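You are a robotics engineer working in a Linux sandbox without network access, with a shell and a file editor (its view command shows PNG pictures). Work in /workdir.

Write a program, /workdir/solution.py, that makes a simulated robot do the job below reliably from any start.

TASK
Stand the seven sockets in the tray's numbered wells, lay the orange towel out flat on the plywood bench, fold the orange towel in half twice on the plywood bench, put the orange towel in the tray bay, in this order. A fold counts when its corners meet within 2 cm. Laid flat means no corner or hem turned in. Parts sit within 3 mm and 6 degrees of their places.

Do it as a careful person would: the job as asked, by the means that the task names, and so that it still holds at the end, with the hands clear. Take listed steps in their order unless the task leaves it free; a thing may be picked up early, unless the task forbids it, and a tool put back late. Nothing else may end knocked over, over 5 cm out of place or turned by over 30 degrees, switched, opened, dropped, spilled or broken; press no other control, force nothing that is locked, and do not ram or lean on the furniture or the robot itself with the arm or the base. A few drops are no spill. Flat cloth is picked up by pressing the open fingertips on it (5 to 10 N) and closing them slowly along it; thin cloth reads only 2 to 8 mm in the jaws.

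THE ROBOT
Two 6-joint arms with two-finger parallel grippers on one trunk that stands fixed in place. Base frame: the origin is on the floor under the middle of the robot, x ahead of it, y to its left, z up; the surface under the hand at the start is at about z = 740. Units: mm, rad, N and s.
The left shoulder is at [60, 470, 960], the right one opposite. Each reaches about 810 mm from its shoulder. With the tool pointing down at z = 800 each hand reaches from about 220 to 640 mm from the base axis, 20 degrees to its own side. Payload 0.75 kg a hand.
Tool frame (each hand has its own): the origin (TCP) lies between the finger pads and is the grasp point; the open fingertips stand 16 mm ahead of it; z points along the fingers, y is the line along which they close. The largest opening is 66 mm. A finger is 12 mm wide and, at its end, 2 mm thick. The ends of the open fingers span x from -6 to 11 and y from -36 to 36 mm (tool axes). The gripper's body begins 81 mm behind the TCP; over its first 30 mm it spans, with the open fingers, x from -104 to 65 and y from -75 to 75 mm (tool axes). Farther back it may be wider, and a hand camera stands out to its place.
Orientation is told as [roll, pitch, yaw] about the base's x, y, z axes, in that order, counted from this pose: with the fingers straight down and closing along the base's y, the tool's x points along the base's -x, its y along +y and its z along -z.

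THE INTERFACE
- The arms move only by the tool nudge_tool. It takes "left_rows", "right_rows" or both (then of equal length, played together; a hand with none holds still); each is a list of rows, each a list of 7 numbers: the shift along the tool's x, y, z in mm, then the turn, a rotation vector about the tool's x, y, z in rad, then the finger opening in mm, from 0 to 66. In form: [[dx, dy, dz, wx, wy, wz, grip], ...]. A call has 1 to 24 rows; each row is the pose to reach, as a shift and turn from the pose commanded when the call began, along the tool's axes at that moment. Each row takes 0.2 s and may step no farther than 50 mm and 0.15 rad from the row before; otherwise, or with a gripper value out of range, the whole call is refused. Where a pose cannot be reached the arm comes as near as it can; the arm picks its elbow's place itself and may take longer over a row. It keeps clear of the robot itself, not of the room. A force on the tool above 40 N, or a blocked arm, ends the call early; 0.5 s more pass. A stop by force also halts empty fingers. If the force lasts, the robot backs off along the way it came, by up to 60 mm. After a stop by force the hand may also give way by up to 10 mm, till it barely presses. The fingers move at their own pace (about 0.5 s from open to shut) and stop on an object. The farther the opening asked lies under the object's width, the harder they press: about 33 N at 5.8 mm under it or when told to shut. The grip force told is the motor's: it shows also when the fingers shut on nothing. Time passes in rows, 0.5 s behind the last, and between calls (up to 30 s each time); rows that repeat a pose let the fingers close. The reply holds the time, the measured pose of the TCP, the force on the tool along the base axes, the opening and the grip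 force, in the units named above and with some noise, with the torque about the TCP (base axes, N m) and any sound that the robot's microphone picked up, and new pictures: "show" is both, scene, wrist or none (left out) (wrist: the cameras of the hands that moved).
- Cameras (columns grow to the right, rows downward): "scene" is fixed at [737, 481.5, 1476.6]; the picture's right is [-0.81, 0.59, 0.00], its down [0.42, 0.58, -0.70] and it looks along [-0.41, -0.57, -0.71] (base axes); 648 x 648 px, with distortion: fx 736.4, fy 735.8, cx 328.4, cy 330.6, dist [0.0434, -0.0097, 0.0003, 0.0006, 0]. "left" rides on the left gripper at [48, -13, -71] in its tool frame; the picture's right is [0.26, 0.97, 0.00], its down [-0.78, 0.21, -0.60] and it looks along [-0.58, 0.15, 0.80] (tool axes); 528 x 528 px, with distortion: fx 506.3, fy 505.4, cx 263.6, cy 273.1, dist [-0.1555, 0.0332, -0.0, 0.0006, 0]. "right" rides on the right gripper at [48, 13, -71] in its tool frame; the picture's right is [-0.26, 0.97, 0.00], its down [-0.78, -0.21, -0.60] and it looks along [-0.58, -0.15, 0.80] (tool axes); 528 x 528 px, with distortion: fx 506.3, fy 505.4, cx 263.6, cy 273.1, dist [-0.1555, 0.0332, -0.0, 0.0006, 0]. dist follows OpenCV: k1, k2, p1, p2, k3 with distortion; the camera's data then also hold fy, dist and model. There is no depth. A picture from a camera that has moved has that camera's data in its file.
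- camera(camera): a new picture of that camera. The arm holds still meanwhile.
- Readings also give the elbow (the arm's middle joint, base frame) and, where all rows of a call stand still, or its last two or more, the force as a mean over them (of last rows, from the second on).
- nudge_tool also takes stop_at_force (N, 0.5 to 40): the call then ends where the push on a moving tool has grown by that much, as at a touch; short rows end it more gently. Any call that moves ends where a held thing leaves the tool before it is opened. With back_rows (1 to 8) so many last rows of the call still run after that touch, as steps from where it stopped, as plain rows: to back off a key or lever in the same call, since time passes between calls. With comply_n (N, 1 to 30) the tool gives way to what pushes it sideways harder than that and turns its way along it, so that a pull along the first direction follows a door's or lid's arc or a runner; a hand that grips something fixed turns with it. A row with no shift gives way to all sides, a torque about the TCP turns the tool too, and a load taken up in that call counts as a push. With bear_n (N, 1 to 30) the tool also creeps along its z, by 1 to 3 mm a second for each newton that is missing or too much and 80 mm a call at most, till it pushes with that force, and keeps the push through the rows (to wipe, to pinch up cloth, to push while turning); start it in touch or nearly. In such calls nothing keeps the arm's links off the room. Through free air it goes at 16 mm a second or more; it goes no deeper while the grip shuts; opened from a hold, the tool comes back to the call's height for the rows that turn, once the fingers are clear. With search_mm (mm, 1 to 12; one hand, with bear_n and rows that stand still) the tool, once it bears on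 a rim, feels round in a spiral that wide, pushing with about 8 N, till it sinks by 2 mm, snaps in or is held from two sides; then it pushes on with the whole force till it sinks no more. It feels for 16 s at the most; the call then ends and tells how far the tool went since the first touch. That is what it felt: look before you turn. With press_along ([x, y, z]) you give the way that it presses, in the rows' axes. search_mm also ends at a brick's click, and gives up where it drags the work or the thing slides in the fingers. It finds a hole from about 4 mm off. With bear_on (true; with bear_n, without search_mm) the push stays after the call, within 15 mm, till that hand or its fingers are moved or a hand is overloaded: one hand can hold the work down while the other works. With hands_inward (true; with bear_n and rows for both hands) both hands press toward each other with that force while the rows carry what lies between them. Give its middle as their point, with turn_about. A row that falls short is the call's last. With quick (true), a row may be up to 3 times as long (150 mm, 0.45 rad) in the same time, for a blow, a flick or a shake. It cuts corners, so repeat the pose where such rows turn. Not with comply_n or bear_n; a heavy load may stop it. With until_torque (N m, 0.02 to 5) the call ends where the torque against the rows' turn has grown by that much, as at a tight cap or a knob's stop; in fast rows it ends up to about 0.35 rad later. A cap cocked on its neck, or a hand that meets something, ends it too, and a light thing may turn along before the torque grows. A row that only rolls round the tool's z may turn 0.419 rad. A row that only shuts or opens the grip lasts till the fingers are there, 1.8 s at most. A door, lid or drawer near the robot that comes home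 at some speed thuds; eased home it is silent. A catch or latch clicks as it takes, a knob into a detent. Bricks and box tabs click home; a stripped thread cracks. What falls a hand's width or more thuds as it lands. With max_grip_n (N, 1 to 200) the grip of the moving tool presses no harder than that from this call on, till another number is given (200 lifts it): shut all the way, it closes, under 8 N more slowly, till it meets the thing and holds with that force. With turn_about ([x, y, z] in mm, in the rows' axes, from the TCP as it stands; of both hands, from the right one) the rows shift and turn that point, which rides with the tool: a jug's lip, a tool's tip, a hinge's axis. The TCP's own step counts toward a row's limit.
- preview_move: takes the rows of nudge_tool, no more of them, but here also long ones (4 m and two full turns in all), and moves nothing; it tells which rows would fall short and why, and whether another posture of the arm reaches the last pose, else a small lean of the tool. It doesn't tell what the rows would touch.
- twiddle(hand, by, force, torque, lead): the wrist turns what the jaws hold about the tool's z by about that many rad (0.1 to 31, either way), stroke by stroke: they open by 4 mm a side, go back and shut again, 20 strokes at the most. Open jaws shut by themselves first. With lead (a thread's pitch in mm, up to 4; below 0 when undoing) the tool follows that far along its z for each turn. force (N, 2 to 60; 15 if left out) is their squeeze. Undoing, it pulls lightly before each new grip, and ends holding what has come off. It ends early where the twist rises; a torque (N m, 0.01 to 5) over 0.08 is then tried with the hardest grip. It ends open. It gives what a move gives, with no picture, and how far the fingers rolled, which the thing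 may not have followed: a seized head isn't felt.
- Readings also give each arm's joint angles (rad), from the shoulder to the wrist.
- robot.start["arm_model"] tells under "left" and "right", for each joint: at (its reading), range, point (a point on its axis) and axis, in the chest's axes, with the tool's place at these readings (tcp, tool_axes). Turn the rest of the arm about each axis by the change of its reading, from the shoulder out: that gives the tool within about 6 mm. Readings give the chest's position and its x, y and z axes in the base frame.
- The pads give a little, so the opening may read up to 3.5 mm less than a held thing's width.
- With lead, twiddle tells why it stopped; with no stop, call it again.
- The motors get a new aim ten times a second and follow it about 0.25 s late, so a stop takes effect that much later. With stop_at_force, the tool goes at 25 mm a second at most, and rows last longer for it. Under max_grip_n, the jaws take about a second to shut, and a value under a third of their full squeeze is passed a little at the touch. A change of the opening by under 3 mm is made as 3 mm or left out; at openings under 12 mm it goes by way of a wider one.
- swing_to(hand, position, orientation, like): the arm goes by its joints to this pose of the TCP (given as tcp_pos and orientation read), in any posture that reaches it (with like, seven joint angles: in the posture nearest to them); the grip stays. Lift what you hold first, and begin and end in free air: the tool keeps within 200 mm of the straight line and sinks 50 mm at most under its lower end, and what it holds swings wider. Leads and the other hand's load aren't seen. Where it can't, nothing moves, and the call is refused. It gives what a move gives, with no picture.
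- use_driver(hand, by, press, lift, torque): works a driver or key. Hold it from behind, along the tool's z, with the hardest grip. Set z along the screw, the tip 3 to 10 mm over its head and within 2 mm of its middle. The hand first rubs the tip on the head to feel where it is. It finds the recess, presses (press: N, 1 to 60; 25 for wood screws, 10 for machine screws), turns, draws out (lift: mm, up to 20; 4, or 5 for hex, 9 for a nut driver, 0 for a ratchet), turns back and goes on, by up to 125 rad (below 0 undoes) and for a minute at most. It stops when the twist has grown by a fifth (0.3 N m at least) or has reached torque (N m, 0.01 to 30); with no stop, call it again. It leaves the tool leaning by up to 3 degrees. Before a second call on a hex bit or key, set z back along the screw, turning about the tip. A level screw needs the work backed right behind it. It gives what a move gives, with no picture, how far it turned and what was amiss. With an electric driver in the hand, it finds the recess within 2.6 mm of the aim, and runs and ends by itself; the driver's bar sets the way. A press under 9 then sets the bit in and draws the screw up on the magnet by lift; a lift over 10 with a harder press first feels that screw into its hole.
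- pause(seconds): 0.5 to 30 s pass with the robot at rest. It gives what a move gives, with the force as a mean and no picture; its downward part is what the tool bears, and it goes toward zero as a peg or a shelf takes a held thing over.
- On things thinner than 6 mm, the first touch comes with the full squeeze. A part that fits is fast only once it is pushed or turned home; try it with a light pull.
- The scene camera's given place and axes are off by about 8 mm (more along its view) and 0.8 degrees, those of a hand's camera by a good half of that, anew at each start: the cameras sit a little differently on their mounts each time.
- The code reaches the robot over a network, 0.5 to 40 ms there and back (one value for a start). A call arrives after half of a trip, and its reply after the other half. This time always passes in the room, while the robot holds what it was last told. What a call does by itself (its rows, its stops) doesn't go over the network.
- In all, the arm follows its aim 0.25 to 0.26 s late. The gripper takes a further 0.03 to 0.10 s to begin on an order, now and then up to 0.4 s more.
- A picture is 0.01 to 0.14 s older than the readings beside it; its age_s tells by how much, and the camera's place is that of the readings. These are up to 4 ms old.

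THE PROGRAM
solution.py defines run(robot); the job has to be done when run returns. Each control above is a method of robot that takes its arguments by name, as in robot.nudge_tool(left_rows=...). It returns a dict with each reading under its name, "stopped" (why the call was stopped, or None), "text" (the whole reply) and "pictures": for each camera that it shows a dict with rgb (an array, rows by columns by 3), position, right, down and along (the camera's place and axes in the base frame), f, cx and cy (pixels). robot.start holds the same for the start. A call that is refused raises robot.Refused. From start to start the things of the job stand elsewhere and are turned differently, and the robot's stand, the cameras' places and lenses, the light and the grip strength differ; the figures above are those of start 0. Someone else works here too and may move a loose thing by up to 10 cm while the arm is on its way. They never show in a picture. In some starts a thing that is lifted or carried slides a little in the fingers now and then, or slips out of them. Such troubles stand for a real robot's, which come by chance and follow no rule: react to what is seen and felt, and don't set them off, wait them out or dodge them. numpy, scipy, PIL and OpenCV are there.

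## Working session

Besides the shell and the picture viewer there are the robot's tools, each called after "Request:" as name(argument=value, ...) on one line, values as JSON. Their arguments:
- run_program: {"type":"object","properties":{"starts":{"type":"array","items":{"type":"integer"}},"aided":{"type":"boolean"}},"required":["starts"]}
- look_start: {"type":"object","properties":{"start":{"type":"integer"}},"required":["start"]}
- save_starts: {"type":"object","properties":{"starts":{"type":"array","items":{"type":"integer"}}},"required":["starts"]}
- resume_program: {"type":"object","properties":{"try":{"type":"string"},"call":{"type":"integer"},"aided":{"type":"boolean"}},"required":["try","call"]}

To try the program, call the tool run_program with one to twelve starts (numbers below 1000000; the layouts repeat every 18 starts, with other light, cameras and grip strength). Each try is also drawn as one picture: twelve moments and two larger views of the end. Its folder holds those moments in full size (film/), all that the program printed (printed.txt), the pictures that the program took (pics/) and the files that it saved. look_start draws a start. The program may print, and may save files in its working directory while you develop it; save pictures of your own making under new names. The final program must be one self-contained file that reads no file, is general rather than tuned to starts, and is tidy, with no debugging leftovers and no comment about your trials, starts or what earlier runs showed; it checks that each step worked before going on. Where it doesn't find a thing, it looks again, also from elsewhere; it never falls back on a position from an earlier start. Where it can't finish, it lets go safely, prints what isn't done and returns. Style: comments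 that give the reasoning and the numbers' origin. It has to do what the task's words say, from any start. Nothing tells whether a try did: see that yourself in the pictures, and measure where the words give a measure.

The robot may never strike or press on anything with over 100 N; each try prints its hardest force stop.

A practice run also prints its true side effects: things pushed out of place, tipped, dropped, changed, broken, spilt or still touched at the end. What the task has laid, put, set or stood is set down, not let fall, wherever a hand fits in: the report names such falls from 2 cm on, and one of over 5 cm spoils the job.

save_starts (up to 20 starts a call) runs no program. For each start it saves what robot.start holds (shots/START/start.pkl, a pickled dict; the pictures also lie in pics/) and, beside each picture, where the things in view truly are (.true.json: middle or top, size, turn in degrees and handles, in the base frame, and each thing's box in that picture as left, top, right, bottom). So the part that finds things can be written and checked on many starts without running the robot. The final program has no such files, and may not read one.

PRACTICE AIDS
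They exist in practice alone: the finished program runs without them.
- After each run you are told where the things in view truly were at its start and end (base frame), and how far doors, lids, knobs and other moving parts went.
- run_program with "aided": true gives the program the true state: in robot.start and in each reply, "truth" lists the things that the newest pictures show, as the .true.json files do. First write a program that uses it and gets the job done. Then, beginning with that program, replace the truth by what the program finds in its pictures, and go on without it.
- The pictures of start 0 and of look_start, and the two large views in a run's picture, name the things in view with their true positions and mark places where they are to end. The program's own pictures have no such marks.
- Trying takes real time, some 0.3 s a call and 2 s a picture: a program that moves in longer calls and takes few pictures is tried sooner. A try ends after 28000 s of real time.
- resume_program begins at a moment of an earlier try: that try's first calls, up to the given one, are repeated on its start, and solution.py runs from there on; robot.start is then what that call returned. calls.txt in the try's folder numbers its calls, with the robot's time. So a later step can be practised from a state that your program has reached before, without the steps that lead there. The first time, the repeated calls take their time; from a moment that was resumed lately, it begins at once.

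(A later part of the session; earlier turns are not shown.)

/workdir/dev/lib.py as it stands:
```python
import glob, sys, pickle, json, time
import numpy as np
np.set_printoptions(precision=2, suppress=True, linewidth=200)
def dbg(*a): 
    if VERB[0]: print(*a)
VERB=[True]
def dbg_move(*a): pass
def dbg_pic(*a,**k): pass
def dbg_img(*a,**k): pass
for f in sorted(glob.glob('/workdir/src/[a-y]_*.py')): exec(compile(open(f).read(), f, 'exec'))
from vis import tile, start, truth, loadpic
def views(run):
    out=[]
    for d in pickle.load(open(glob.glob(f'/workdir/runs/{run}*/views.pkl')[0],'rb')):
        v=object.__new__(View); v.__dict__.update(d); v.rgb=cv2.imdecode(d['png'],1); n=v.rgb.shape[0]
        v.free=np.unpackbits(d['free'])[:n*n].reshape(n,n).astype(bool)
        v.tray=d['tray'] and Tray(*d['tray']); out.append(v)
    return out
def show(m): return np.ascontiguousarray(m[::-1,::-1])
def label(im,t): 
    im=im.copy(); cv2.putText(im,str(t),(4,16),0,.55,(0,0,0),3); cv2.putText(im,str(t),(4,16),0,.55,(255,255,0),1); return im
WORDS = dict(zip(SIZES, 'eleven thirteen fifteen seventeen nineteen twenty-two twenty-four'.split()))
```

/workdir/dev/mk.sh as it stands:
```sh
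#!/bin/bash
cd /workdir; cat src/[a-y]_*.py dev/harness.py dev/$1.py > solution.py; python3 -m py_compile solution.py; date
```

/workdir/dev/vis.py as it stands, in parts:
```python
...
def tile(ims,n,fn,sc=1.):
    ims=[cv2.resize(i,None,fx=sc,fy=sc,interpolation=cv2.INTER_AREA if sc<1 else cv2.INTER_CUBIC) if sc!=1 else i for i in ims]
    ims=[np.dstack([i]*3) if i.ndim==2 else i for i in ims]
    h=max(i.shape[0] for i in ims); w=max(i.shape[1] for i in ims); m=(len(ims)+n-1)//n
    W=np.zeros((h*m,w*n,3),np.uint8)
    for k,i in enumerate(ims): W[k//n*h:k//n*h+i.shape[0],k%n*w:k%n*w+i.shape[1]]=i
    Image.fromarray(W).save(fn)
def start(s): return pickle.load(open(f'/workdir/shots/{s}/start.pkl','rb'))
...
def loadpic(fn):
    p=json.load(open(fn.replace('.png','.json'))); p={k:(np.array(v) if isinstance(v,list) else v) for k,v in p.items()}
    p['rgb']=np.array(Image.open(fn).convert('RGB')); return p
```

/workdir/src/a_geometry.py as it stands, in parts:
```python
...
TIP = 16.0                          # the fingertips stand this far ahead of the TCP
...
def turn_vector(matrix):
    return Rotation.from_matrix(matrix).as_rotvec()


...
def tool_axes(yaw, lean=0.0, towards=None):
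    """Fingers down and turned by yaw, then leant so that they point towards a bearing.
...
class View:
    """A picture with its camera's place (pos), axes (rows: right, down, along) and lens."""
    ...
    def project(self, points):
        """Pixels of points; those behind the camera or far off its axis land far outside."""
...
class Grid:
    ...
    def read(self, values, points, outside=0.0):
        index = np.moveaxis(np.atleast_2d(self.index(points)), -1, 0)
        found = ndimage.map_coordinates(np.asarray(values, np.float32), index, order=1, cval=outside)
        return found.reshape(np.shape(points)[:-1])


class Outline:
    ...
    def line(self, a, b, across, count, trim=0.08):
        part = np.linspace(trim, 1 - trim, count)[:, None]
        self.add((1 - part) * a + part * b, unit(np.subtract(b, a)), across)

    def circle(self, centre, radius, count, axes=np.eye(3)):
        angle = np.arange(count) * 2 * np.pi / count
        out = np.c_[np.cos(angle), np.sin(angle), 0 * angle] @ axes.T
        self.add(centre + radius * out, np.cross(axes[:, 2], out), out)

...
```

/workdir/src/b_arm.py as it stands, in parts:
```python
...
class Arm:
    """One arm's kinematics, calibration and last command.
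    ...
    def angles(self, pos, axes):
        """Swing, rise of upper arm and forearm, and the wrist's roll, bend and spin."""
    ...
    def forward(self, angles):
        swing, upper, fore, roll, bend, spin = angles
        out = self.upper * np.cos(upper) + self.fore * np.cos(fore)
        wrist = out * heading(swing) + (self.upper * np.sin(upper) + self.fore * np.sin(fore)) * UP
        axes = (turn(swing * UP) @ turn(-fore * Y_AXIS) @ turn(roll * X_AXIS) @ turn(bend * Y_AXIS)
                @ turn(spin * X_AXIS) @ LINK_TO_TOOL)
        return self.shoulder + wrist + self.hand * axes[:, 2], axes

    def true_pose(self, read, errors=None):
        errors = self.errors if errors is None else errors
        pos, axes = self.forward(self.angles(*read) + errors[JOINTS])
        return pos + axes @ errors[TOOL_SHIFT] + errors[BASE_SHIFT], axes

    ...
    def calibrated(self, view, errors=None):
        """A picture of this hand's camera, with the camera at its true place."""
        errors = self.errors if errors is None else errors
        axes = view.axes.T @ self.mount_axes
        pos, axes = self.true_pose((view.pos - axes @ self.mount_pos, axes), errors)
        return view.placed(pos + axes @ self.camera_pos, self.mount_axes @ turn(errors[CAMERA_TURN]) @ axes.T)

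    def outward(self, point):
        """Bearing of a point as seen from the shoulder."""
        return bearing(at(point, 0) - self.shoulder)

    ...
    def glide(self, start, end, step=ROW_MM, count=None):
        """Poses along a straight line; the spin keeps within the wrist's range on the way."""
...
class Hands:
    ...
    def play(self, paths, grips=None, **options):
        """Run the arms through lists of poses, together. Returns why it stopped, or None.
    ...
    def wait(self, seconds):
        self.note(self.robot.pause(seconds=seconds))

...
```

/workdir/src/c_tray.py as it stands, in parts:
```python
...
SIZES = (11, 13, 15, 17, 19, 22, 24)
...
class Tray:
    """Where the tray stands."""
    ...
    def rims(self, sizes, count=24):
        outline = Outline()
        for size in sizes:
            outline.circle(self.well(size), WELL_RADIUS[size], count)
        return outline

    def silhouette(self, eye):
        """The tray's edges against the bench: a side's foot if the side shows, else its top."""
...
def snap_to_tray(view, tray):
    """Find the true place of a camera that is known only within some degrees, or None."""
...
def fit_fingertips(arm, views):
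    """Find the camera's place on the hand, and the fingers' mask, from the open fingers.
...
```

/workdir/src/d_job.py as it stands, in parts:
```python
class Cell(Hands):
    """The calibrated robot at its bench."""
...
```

View /tmp/o.png

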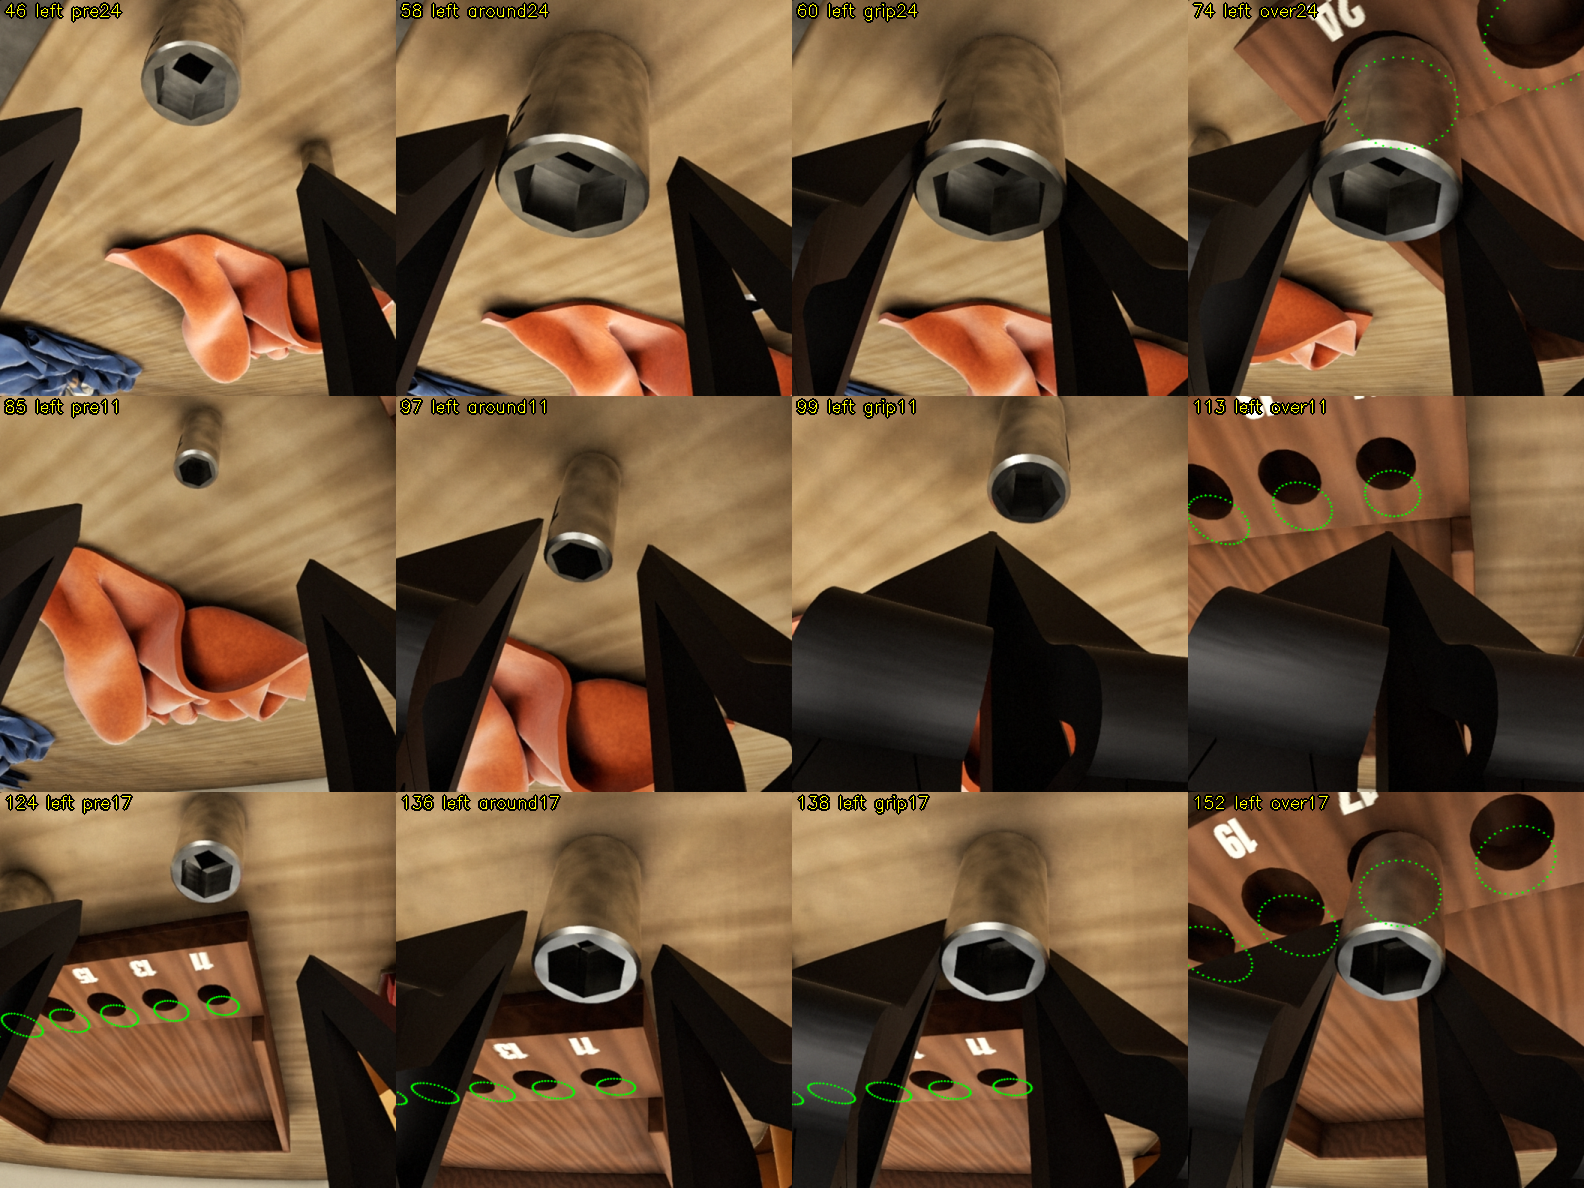

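```bash
cd /workdir/dev; ls ../runs/006_start5/pics | head -50 | tr '\n' ' '; cat c1.py; cat > c5.py <<'E'
from lib import *
def calpics(run):
    d=glob.glob(f'/workdir/runs/{run}*')[0]
    st=start(int(d.split('start')[-1])%18)
    out={'left':[],'right':[],'scene':[]}
    for f in sorted(glob.glob(d+'/pics/*.png')):
        n=int(f.split('/')[-1][:3]); cam=f.split('_')[-1][:-4]
        out[cam].append((n,View(loadpic(f))))
    return st,out
if __name__=='__main__':
    st,P=calpics('006')
    arms=[Arm('left',st),Arm('right',st)]
    tray=Tray(487,180.5,0)
    ims=[]
    for arm in arms:
        vs=[v for n,v in P[arm.name] if 0<n<=35]
        fit_fingertips(arm,vs)
        for v in vs:
            v.free=~arm.finger_mask
            fit=snap_to_tray(arm.calibrated(v),tray)
            im=v.rgb.copy()
            if fit:
                print(arm.name,fit[2],fit[0].pos-arm.calibrated(v).pos,np.degrees(turn_vector(fit[0].axes.T@arm.calibrated(v).axes)))
                for p in fit[0].project(np.vstack([tray.rims(SIZES).points,tray.silhouette(fit[0].pos).points])):
                    if abs(p).max()<2000: cv2.circle(im,(int(p[0]*16),int(p[1]*16)),18,(0,255,0),-1,cv2.LINE_AA,4)
            ims.append(label(im,fit and fit[2]))
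    tile(ims,5,'/tmp/o.png',.6)
E
python3 c5.py
```

```text
000_left.json 000_left.png 000_right.json 000_right.png 000_scene.json 000_scene.png 002_scene.json 002_scene.png 004_left.json 004_left.png 006_left.json 006_left.png 009_left.json 009_left.png 011_left.json 011_left.png 014_left.json 014_left.png 016_left.json 016_left.png 019_left.json 019_left.png 021_left.json 021_left.png 024_left.json 024_left.png 028_right.json 028_right.png 030_right.json 030_right.png 033_right.json 033_right.png 035_right.json 035_right.png 038_right.json 038_right.png 040_right.json 040_right.png 046_right.json 046_right.png 048_right.json 048_right.png 052_left.json 052_left.png 054_left.json 054_left.png 057_left.json 057_left.png 070_left.json 070_left.png from vis import *
import pickle
def cal(s,run='004'):
    L=pickle.load(open(f'../runs/{run}_start{s}/log.pkl','rb'))
    out=[]
    for e in L:
        if e['tag']=='cal':
            h=list(e['res']['pictures'])[0]; out.append((h,e['res']['pictures'][h],e['res'],e['cmd'][h]))
    return out
if __name__=='__main__':
    C=cal(7)
    B=(330,480,-150,200)
    tile([ortho(p,*B,z=770,s=1.) for h,p,r,c in C[::2]][:20],4,'/tmp/a.png')
fingers left [ 0.91 -0.01 -8.55] 65 0.41050634123418994 0.11605759297520661
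left 233 [-22.14  12.68   1.5 ] [-3.55  1.28  2.55]
left 150 [-18.78  11.49   7.32] [-4.06  0.49  2.01]
left 122 [-45.87 -47.7    6.64] [-1.66 -3.17  3.36]
left 202 [-15.07  11.45   4.94] [-3.15  0.8   2.59]
left 109 [-30.04 -30.99  24.4 ] [-2.45  4.36  3.51]
left 210 [-20.2   16.29  -1.72] [-3.38  2.19  1.8 ]
left 130 [-16.61  37.5  -23.63] [-4.7  -0.36  3.92]
left 167 [-12.56  19.41   0.16] [-4.02  0.59  3.09]
left 218 [-19.62  13.95   2.71] [-3.95  1.57  1.51]
fingers right [-8.07 -3.71  5.67] 65 1.000718538803087 0.10730171028466483
right 281 [-23.95  11.25  -3.62] [-0.82 -4.03 -3.95]
right 142 [-24.06  17.09  -4.08] [-0.61 -3.32 -2.82]
right 106 [-23.97  19.12  -0.71] [-0.71 -2.04 -1.88]
right 257 [-24.22  13.27  -4.54] [ 1.05 -3.65 -2.64]
```

View /tmp/o.png

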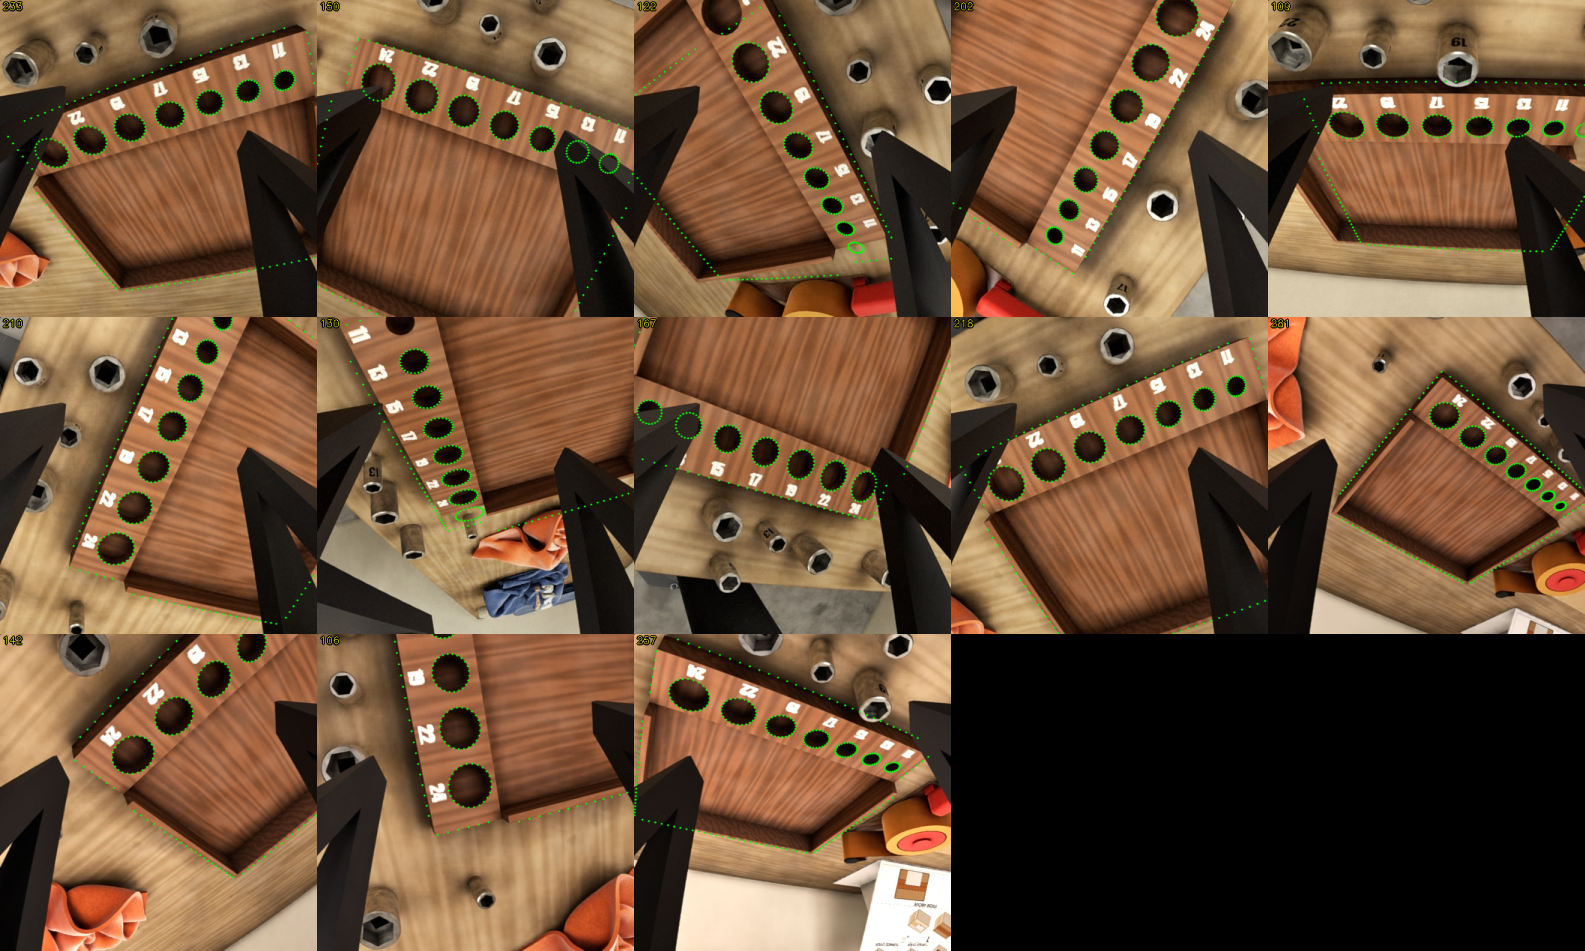

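```bash
cd /workdir; head -30 runs/006_start5/calls.txt | cut -c1-150; cat > dev/e5.py <<'E'
def experiment(robot):
    c = Cell(robot); L = []
    def go(qs, tag):
        c.play({a: [a.true_pose(a.forward(q))] for a, q in qs.items()})
        L.append((tag, {a.name: (qs[a], a.angles(*a.read), a.read[0], a.force) for a in qs}))
    for place, lean in (((400, 170), 0.3), ((440, 60), 0.5)):
        poses = {}
        for a in c.arms:
            tip = np.array([place[0], place[1] * a.side + (60 * a.side if lean > .4 else 0), 830]); R = tool_axes(a.outward(tip) + (0.5 if a.side < 0 else 0), lean)
            poses[a] = (tip - TIP * R[:, 2], R)
        c.play({a: a.glide(a.goal, poses[a]) for a in c.arms}, {a: 20 for a in c.arms})
        q0 = {a: a.angles(*a.command) for a in c.arms}
        tri = lambda k, n: 1 - 4 * abs(((k / n + .25) % 1) - .5)
        for k in range(48):
            go({a: q0[a] + np.radians([1.1 * tri(k, 24), 1.1 * tri(k, 32), 1.0 * tri(k, 20), .5 * tri(k, 16), .5 * tri(k, 28), .5 * tri(k, 12)]) for a in c.arms}, 'tri')
        c.wait(3); L.append(('wait', {a.name: (a.angles(*a.command), a.angles(*a.read), a.read[0], a.force) for a in c.arms}))
        rng = np.random.default_rng(0)
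        for k in range(30):
            go({a: q0[a] + np.radians([1.1, 1.1, 1, .5, .5, .5]) * rng.uniform(-1, 1, 6) for a in c.arms}, 'rnd')
    pickle.dump(L, open('fr.pkl', 'wb'))
E
dev/mk.sh e5
```

```text
1 1.9 s nudge_tool
2 2.0 s camera
3 3.7 s nudge_tool
4 3.7 s camera
5 5.9 s nudge_tool
6 5.9 s camera
7 8.2 s nudge_tool
8 8.2 s camera
9 10.8 s nudge_tool
10 10.8 s camera
11 15.5 s nudge_tool
12 15.6 s camera
13 18.3 s nudge_tool
14 18.3 s camera
15 21.0 s nudge_tool
16 21.1 s camera
17 23.6 s nudge_tool
18 23.6 s camera
19 28.8 s nudge_tool
20 28.8 s camera
21 30.6 s nudge_tool
22 34.2 s nudge_tool
23 34.2 s camera
24 37.5 s nudge_tool
25 37.6 s camera
26 40.1 s nudge_tool
27 40.1 s camera
28 44.9 s nudge_tool
29 44.9 s camera
30 48.6 s nudge_tool
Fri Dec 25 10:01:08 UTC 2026
```

Request:
run_program(starts=[5,8], aided=true)

```text
start 5: the program ran to its end; ended at 129 s after 160 calls; force stops 0; side effects: none; picture: runs/007_start5/film.png
truly, at the start (base frame, mm): eleven millimetre socket middle [397.0, -36.0, 758.0], turned -58.0 degrees; thirteen millimetre socket middle [324.0, 151.0, 759.0], turned 146.0 degrees; fifteen millimetre socket middle [278.0, 187.0, 760.0], turned 63.0 degrees; seventeen millimetre socket middle [319.0, 313.0, 760.0], turned 11.0 degrees; nineteen millimetre socket middle [333.0, 208.0, 761.0], turned -94.0 degrees; twenty-two millimetre socket middle [314.0, 96.0, 762.0], turned -91.0 degrees; twenty-four millimetre socket middle [306.0, -30.0, 762.0], turned -78.0 degrees; orange towel middle [526.0, -178.0, 762.0], its own corners [[566.0, -189.0, 743.0], [585.0, -76.0, 743.0], [380.0, -226.0, 744.0], [587.0, -298.0, 743.0]], 26% lying open; plywood bench top [600.0, 10.0, 740.0], turned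 90.0 degrees; tray bay top [527.0, 173.0, 748.0], turned -90.0 degrees; call-out tray middle [502.0, 173.0, 760.0], turned -90.0 degrees; red tape gun middle [459.0, 419.0, 769.0], turned 2.0 degrees
truly, at the end (base frame, mm): eleven millimetre socket middle [397.0, -36.0, 758.0], turned -58.0 degrees; thirteen millimetre socket middle [324.0, 151.0, 759.0], turned 146.0 degrees; fifteen millimetre socket middle [278.0, 187.0, 760.0], turned 63.0 degrees; seventeen millimetre socket middle [319.0, 313.0, 760.0], turned 11.0 degrees; nineteen millimetre socket middle [333.0, 208.0, 761.0], turned -94.0 degrees; twenty-two millimetre socket middle [314.0, 96.0, 762.0], turned -91.0 degrees; twenty-four millimetre socket middle [306.0, -30.0, 762.0], turned -78.0 degrees; orange towel middle [526.0, -178.0, 762.0], its own corners [[566.0, -189.0, 743.0], [585.0, -76.0, 743.0], [380.0, -226.0, 744.0], [587.0, -298.0, 743.0]], 26% lying open; plywood bench top [600.0, 10.0, 740.0], turned 90.0 degrees; tray bay top [527.0, 173.0, 748.0], turned -90.0 degrees; call-out tray middle [502.0, 173.0, 760.0], turned -90.0 degrees; red tape gun middle [459.0, 419.0, 769.0], turned 2.0 degrees

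start 8: the program ran to its end; ended at 130 s after 160 calls; force stops 0; side effects: none; picture: runs/007_start8/film.png
truly, at the start (base frame, mm): eleven millimetre socket middle [273.0, -187.0, 758.0], turned -107.0 degrees; thirteen millimetre socket middle [301.0, 139.0, 759.0], turned -90.0 degrees; fifteen millimetre socket middle [334.0, 213.0, 760.0], turned 82.0 degrees; seventeen millimetre socket middle [317.0, 271.0, 760.0], turned -90.0 degrees; nineteen millimetre socket middle [297.0, 68.0, 761.0], turned 46.0 degrees; twenty-two millimetre socket middle [444.0, -63.0, 762.0], turned -17.0 degrees; twenty-four millimetre socket middle [294.0, -115.0, 762.0], turned -125.0 degrees; orange towel middle [514.0, -196.0, 758.0], its own corners [[562.0, -204.0, 743.0], [588.0, -92.0, 743.0], [367.0, -216.0, 744.0], [551.0, -346.0, 743.0]], 32% lying open; plywood bench top [600.0, -40.0, 740.0], turned 90.0 degrees; tray bay top [527.0, 123.0, 748.0], turned -90.0 degrees; call-out tray middle [502.0, 123.0, 760.0], turned -90.0 degrees; red tape gun middle [459.0, 369.0, 769.0], turned 2.0 degrees
truly, at the end (base frame, mm): thirteen millimetre socket middle [301.0, 139.0, 759.0], turned -90.0 degrees; fifteen millimetre socket middle [334.0, 213.0, 760.0], turned 82.0 degrees; seventeen millimetre socket middle [317.0, 271.0, 760.0], turned -90.0 degrees; nineteen millimetre socket middle [297.0, 68.0, 761.0], turned 46.0 degrees; twenty-two millimetre socket middle [444.0, -63.0, 762.0], turned -17.0 degrees; twenty-four millimetre socket middle [294.0, -115.0, 762.0], turned -125.0 degrees; orange towel middle [514.0, -196.0, 758.0], its own corners [[562.0, -204.0, 743.0], [588.0, -92.0, 743.0], [367.0, -216.0, 744.0], [551.0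, -346.0, 743.0]], 32% lying open; plywood bench top [600.0, -40.0, 740.0], turned 90.0 degrees; tray bay top [527.0, 123.0, 748.0], turned -90.0 degrees; call-out tray middle [502.0, 123.0, 760.0], turned -90.0 degrees; red tape gun middle [459.0, 369.0, 769.0], turned 2.0 degrees; brown carton right wall middle [455.0, 540.0, 744.0], turned to 2.0 degrees (shut 90.0, open 0.0)
truly, parts that move: brown carton right wall turns from 90 (shut) to 0 (open) degrees: 2 at the start, 2 to 2 on the way, 2 at the end; brown carton back wall turns from 90 (shut) to 0 (open) degrees: 178 at the start, 178 to 178 on the way, 178 at the end; brown carton back top flap turns from 90 (shut) to 0 (open) degrees: 0 at the start, 0 to 0 on the way, 0 at the end
```

```bash
cd /workdir/dev; cat > plot.py <<'E'
import numpy as np, cv2
COL=[(255,0,0),(0,140,0),(0,0,255),(200,120,0),(160,0,160),(0,160,160),(90,90,90)]
def plot(series,title='',size=(390,250),xlim=None,ylim=None,lines=True):
    W,H=size; im=np.full((H,W,3),255,np.uint8)
    xs=np.concatenate([np.asarray(s[0],float) for s in series]); ys=np.concatenate([np.asarray(s[1],float) for s in series])
    x0,x1=xlim or (xs.min(),xs.max()+1e-9); y0,y1=ylim or (ys.min(),ys.max()+1e-9)
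    f=lambda x,y:(int(35+(x-x0)/(x1-x0)*(W-45)),int(H-18-(y-y0)/(y1-y0)*(H-36)))
    if y0<0<y1: cv2.line(im,f(x0,0),f(x1,0),(200,200,200))
    for k,(x,y) in enumerate(series):
        P=[f(a,b) for a,b in zip(x,y)]
        for i,p in enumerate(P):
            cv2.circle(im,p,2,COL[k%7],-1)
            if i and lines: cv2.line(im,P[i-1],p,COL[k%7],1)
    t=lambda s,p:cv2.putText(im,s,p,0,.38,(0,0,0),1)
    t(title,(40,11)); t(f'{y1:.2f}',(0,22)); t(f'{y0:.2f}',(0,H-18)); t(f'{x0:.1f}',(30,H-4)); t(f'{x1:.1f}',(W-40,H-4))
    return im
E
cat > f3.py <<'E'
from lib import *
from plot import plot
L=pickle.load(open('../runs/007_start5/fr.pkl','rb'))
ims=[]
for h,part in (('left',slice(0,79)),('right',slice(79,158))):
    c=np.degrees([l[1][h][0] for l in L[part]]); r=np.degrees([l[1][h][1] for l in L[part]]); m=c.mean(0)
    for j in range(6):
        k=np.arange(len(c)); ims.append(plot([(k,c[:,j]-m[j]),(k,r[:,j]-m[j])],f'{h} j{j}',(530,230)))
tile(ims,3,'/tmp/o.png')
E
python3 f3.py
```

```text
(no output)
```

View /tmp/o.png

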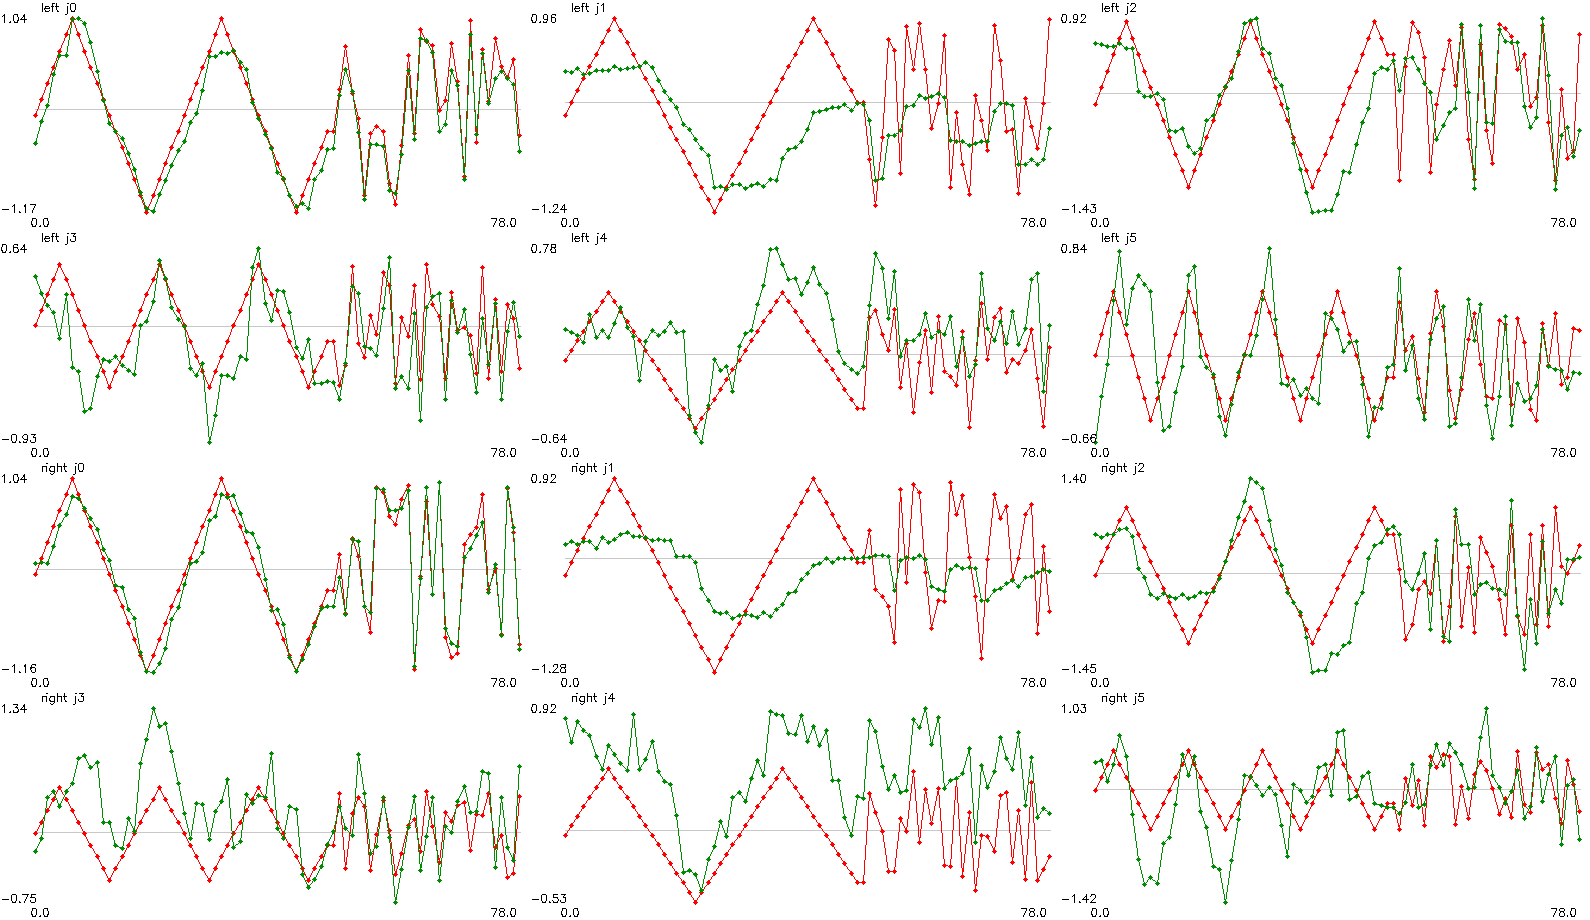

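```bash
cd /workdir; cat > dev/e5.py <<'E'
def experiment(robot):
    c = Cell(robot); L = []
    note0 = c.note
    def note(reply):
        DEV['q'] = {a.name: np.array(reply[a.name + '_joint angles']) for a in c.arms}; return note0(reply)
    c.note = note
    def rec(tag): L.append((tag, {a.name: (a.angles(*a.command), a.angles(*a.read), a.read[0], a.force, DEV['q'][a.name], a.command[0]) for a in c.arms}))
    def go(qs, tag, n=1):
        c.play({a: [a.true_pose(a.forward(q))] * n for a, q in qs.items()}); rec(tag)
    poses = {}
    for a in c.arms:
        tip = np.array([400, 170 * a.side, 830]); R = tool_axes(a.outward(tip) + (0.5 if a.side < 0 else 0), 0.3)
        poses[a] = (tip - TIP * R[:, 2], R)
    c.play({a: a.glide(a.goal, poses[a]) for a in c.arms}, {a: 20 for a in c.arms})
    q0 = {a: a.angles(*a.command) for a in c.arms}
    tri = lambda k, n: 1 - 4 * abs(((k / n + .25) % 1) - .5)
    for k in range(10): c.wait(0.5); rec('wait')
    for k in range(12): go(q0, 'same')
    for j in (3, 4, 0):
        for k in range(20): go({a: q0[a] + np.radians(0.8 * tri(k, 20)) * np.eye(6)[j] for a in c.arms}, f'j{j}')
    for k in range(20): go({a: q0[a] + np.radians(0.8 * tri(k, 20)) * np.eye(6)[3] for a in c.arms}, 'j3slow', 5)
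    pickle.dump(L, open('fr.pkl', 'wb'))
E
dev/mk.sh e5
```

```text
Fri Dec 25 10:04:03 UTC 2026
```

Request:
run_program(starts=[5])

```text
start 5: the program ran to its end; ended at 97 s after 103 calls; force stops 0; side effects: none; picture: runs/008_start5/film.png
truly, at the start (base frame, mm): eleven millimetre socket middle [397.0, -36.0, 758.0], turned -58.0 degrees; thirteen millimetre socket middle [324.0, 151.0, 759.0], turned 146.0 degrees; fifteen millimetre socket middle [278.0, 187.0, 760.0], turned 63.0 degrees; seventeen millimetre socket middle [319.0, 313.0, 760.0], turned 11.0 degrees; nineteen millimetre socket middle [333.0, 208.0, 761.0], turned -94.0 degrees; twenty-two millimetre socket middle [314.0, 96.0, 762.0], turned -91.0 degrees; twenty-four millimetre socket middle [306.0, -30.0, 762.0], turned -78.0 degrees; orange towel middle [526.0, -178.0, 762.0], its own corners [[566.0, -189.0, 743.0], [585.0, -76.0, 743.0], [380.0, -226.0, 744.0], [587.0, -298.0, 743.0]], 26% lying open; plywood bench top [600.0, 10.0, 740.0], turned 90.0 degrees; tray bay top [527.0, 173.0, 748.0], turned -90.0 degrees; call-out tray middle [502.0, 173.0, 760.0], turned -90.0 degrees; red tape gun middle [459.0, 419.0, 769.0], turned 2.0 degrees
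truly, at the end (base frame, mm): eleven millimetre socket middle [397.0, -36.0, 758.0], turned -58.0 degrees; thirteen millimetre socket middle [324.0, 151.0, 759.0], turned 146.0 degrees; fifteen millimetre socket middle [278.0, 187.0, 760.0], turned 63.0 degrees; seventeen millimetre socket middle [319.0, 313.0, 760.0], turned 11.0 degrees; nineteen millimetre socket middle [333.0, 208.0, 761.0], turned -94.0 degrees; twenty-two millimetre socket middle [314.0, 96.0, 762.0], turned -91.0 degrees; twenty-four millimetre socket middle [306.0, -30.0, 762.0], turned -78.0 degrees; orange towel middle [526.0, -178.0, 762.0], its own corners [[566.0, -189.0, 743.0], [585.0, -76.0, 743.0], [380.0, -226.0, 744.0], [587.0, -298.0, 743.0]], 26% lying open; plywood bench top [600.0, 10.0, 740.0], turned 90.0 degrees; tray bay top [527.0, 173.0, 748.0], turned -90.0 degrees; call-out tray middle [502.0, 173.0, 760.0], turned -90.0 degrees; red tape gun middle [459.0, 419.0, 769.0], turned 2.0 degrees; blue t-shirt middle [476.0, -593.0, 768.0], its own corners (two of the hem, then the upper outer ends) [[391.0, -594.0, 741.0], [502.0, -556.0, 741.0], [375.0, -733.0, 748.0], [429.0, -472.0, 741.0]], the middle of its top edge [619.0, -657.0, 742.0], 21% lying open
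```

```bash
cd /workdir/dev; cat > f3.py <<'E'
from lib import *
from plot import plot
L=pickle.load(open('../runs/008_start5/fr.pkl','rb'))
ims=[]
for h in ('left','right'):
    c=np.degrees([l[1][h][0] for l in L]); r=np.degrees([l[1][h][1] for l in L]); q=np.degrees([l[1][h][4] for l in L])[:,[0,1,3,4,5,6]]
    c[:,2]-=c[:,1]; r[:,2]-=r[:,1]; m=c.mean(0)
    for j in range(6):
        s=np.sign(np.corrcoef(q[:,j],r[:,j])[0,1])
        k=np.arange(len(c)); ims.append(plot([(k,c[:,j]-m[j]),(k,r[:,j]-m[j]),(k,s*(q[:,j]-q[:,j].mean())+r[:,j].mean()-m[j])],f'{h} j{j}',(530,230)))
tile(ims,3,'/tmp/o.png')
E
python3 f3.py
```

```text
(no output)
```

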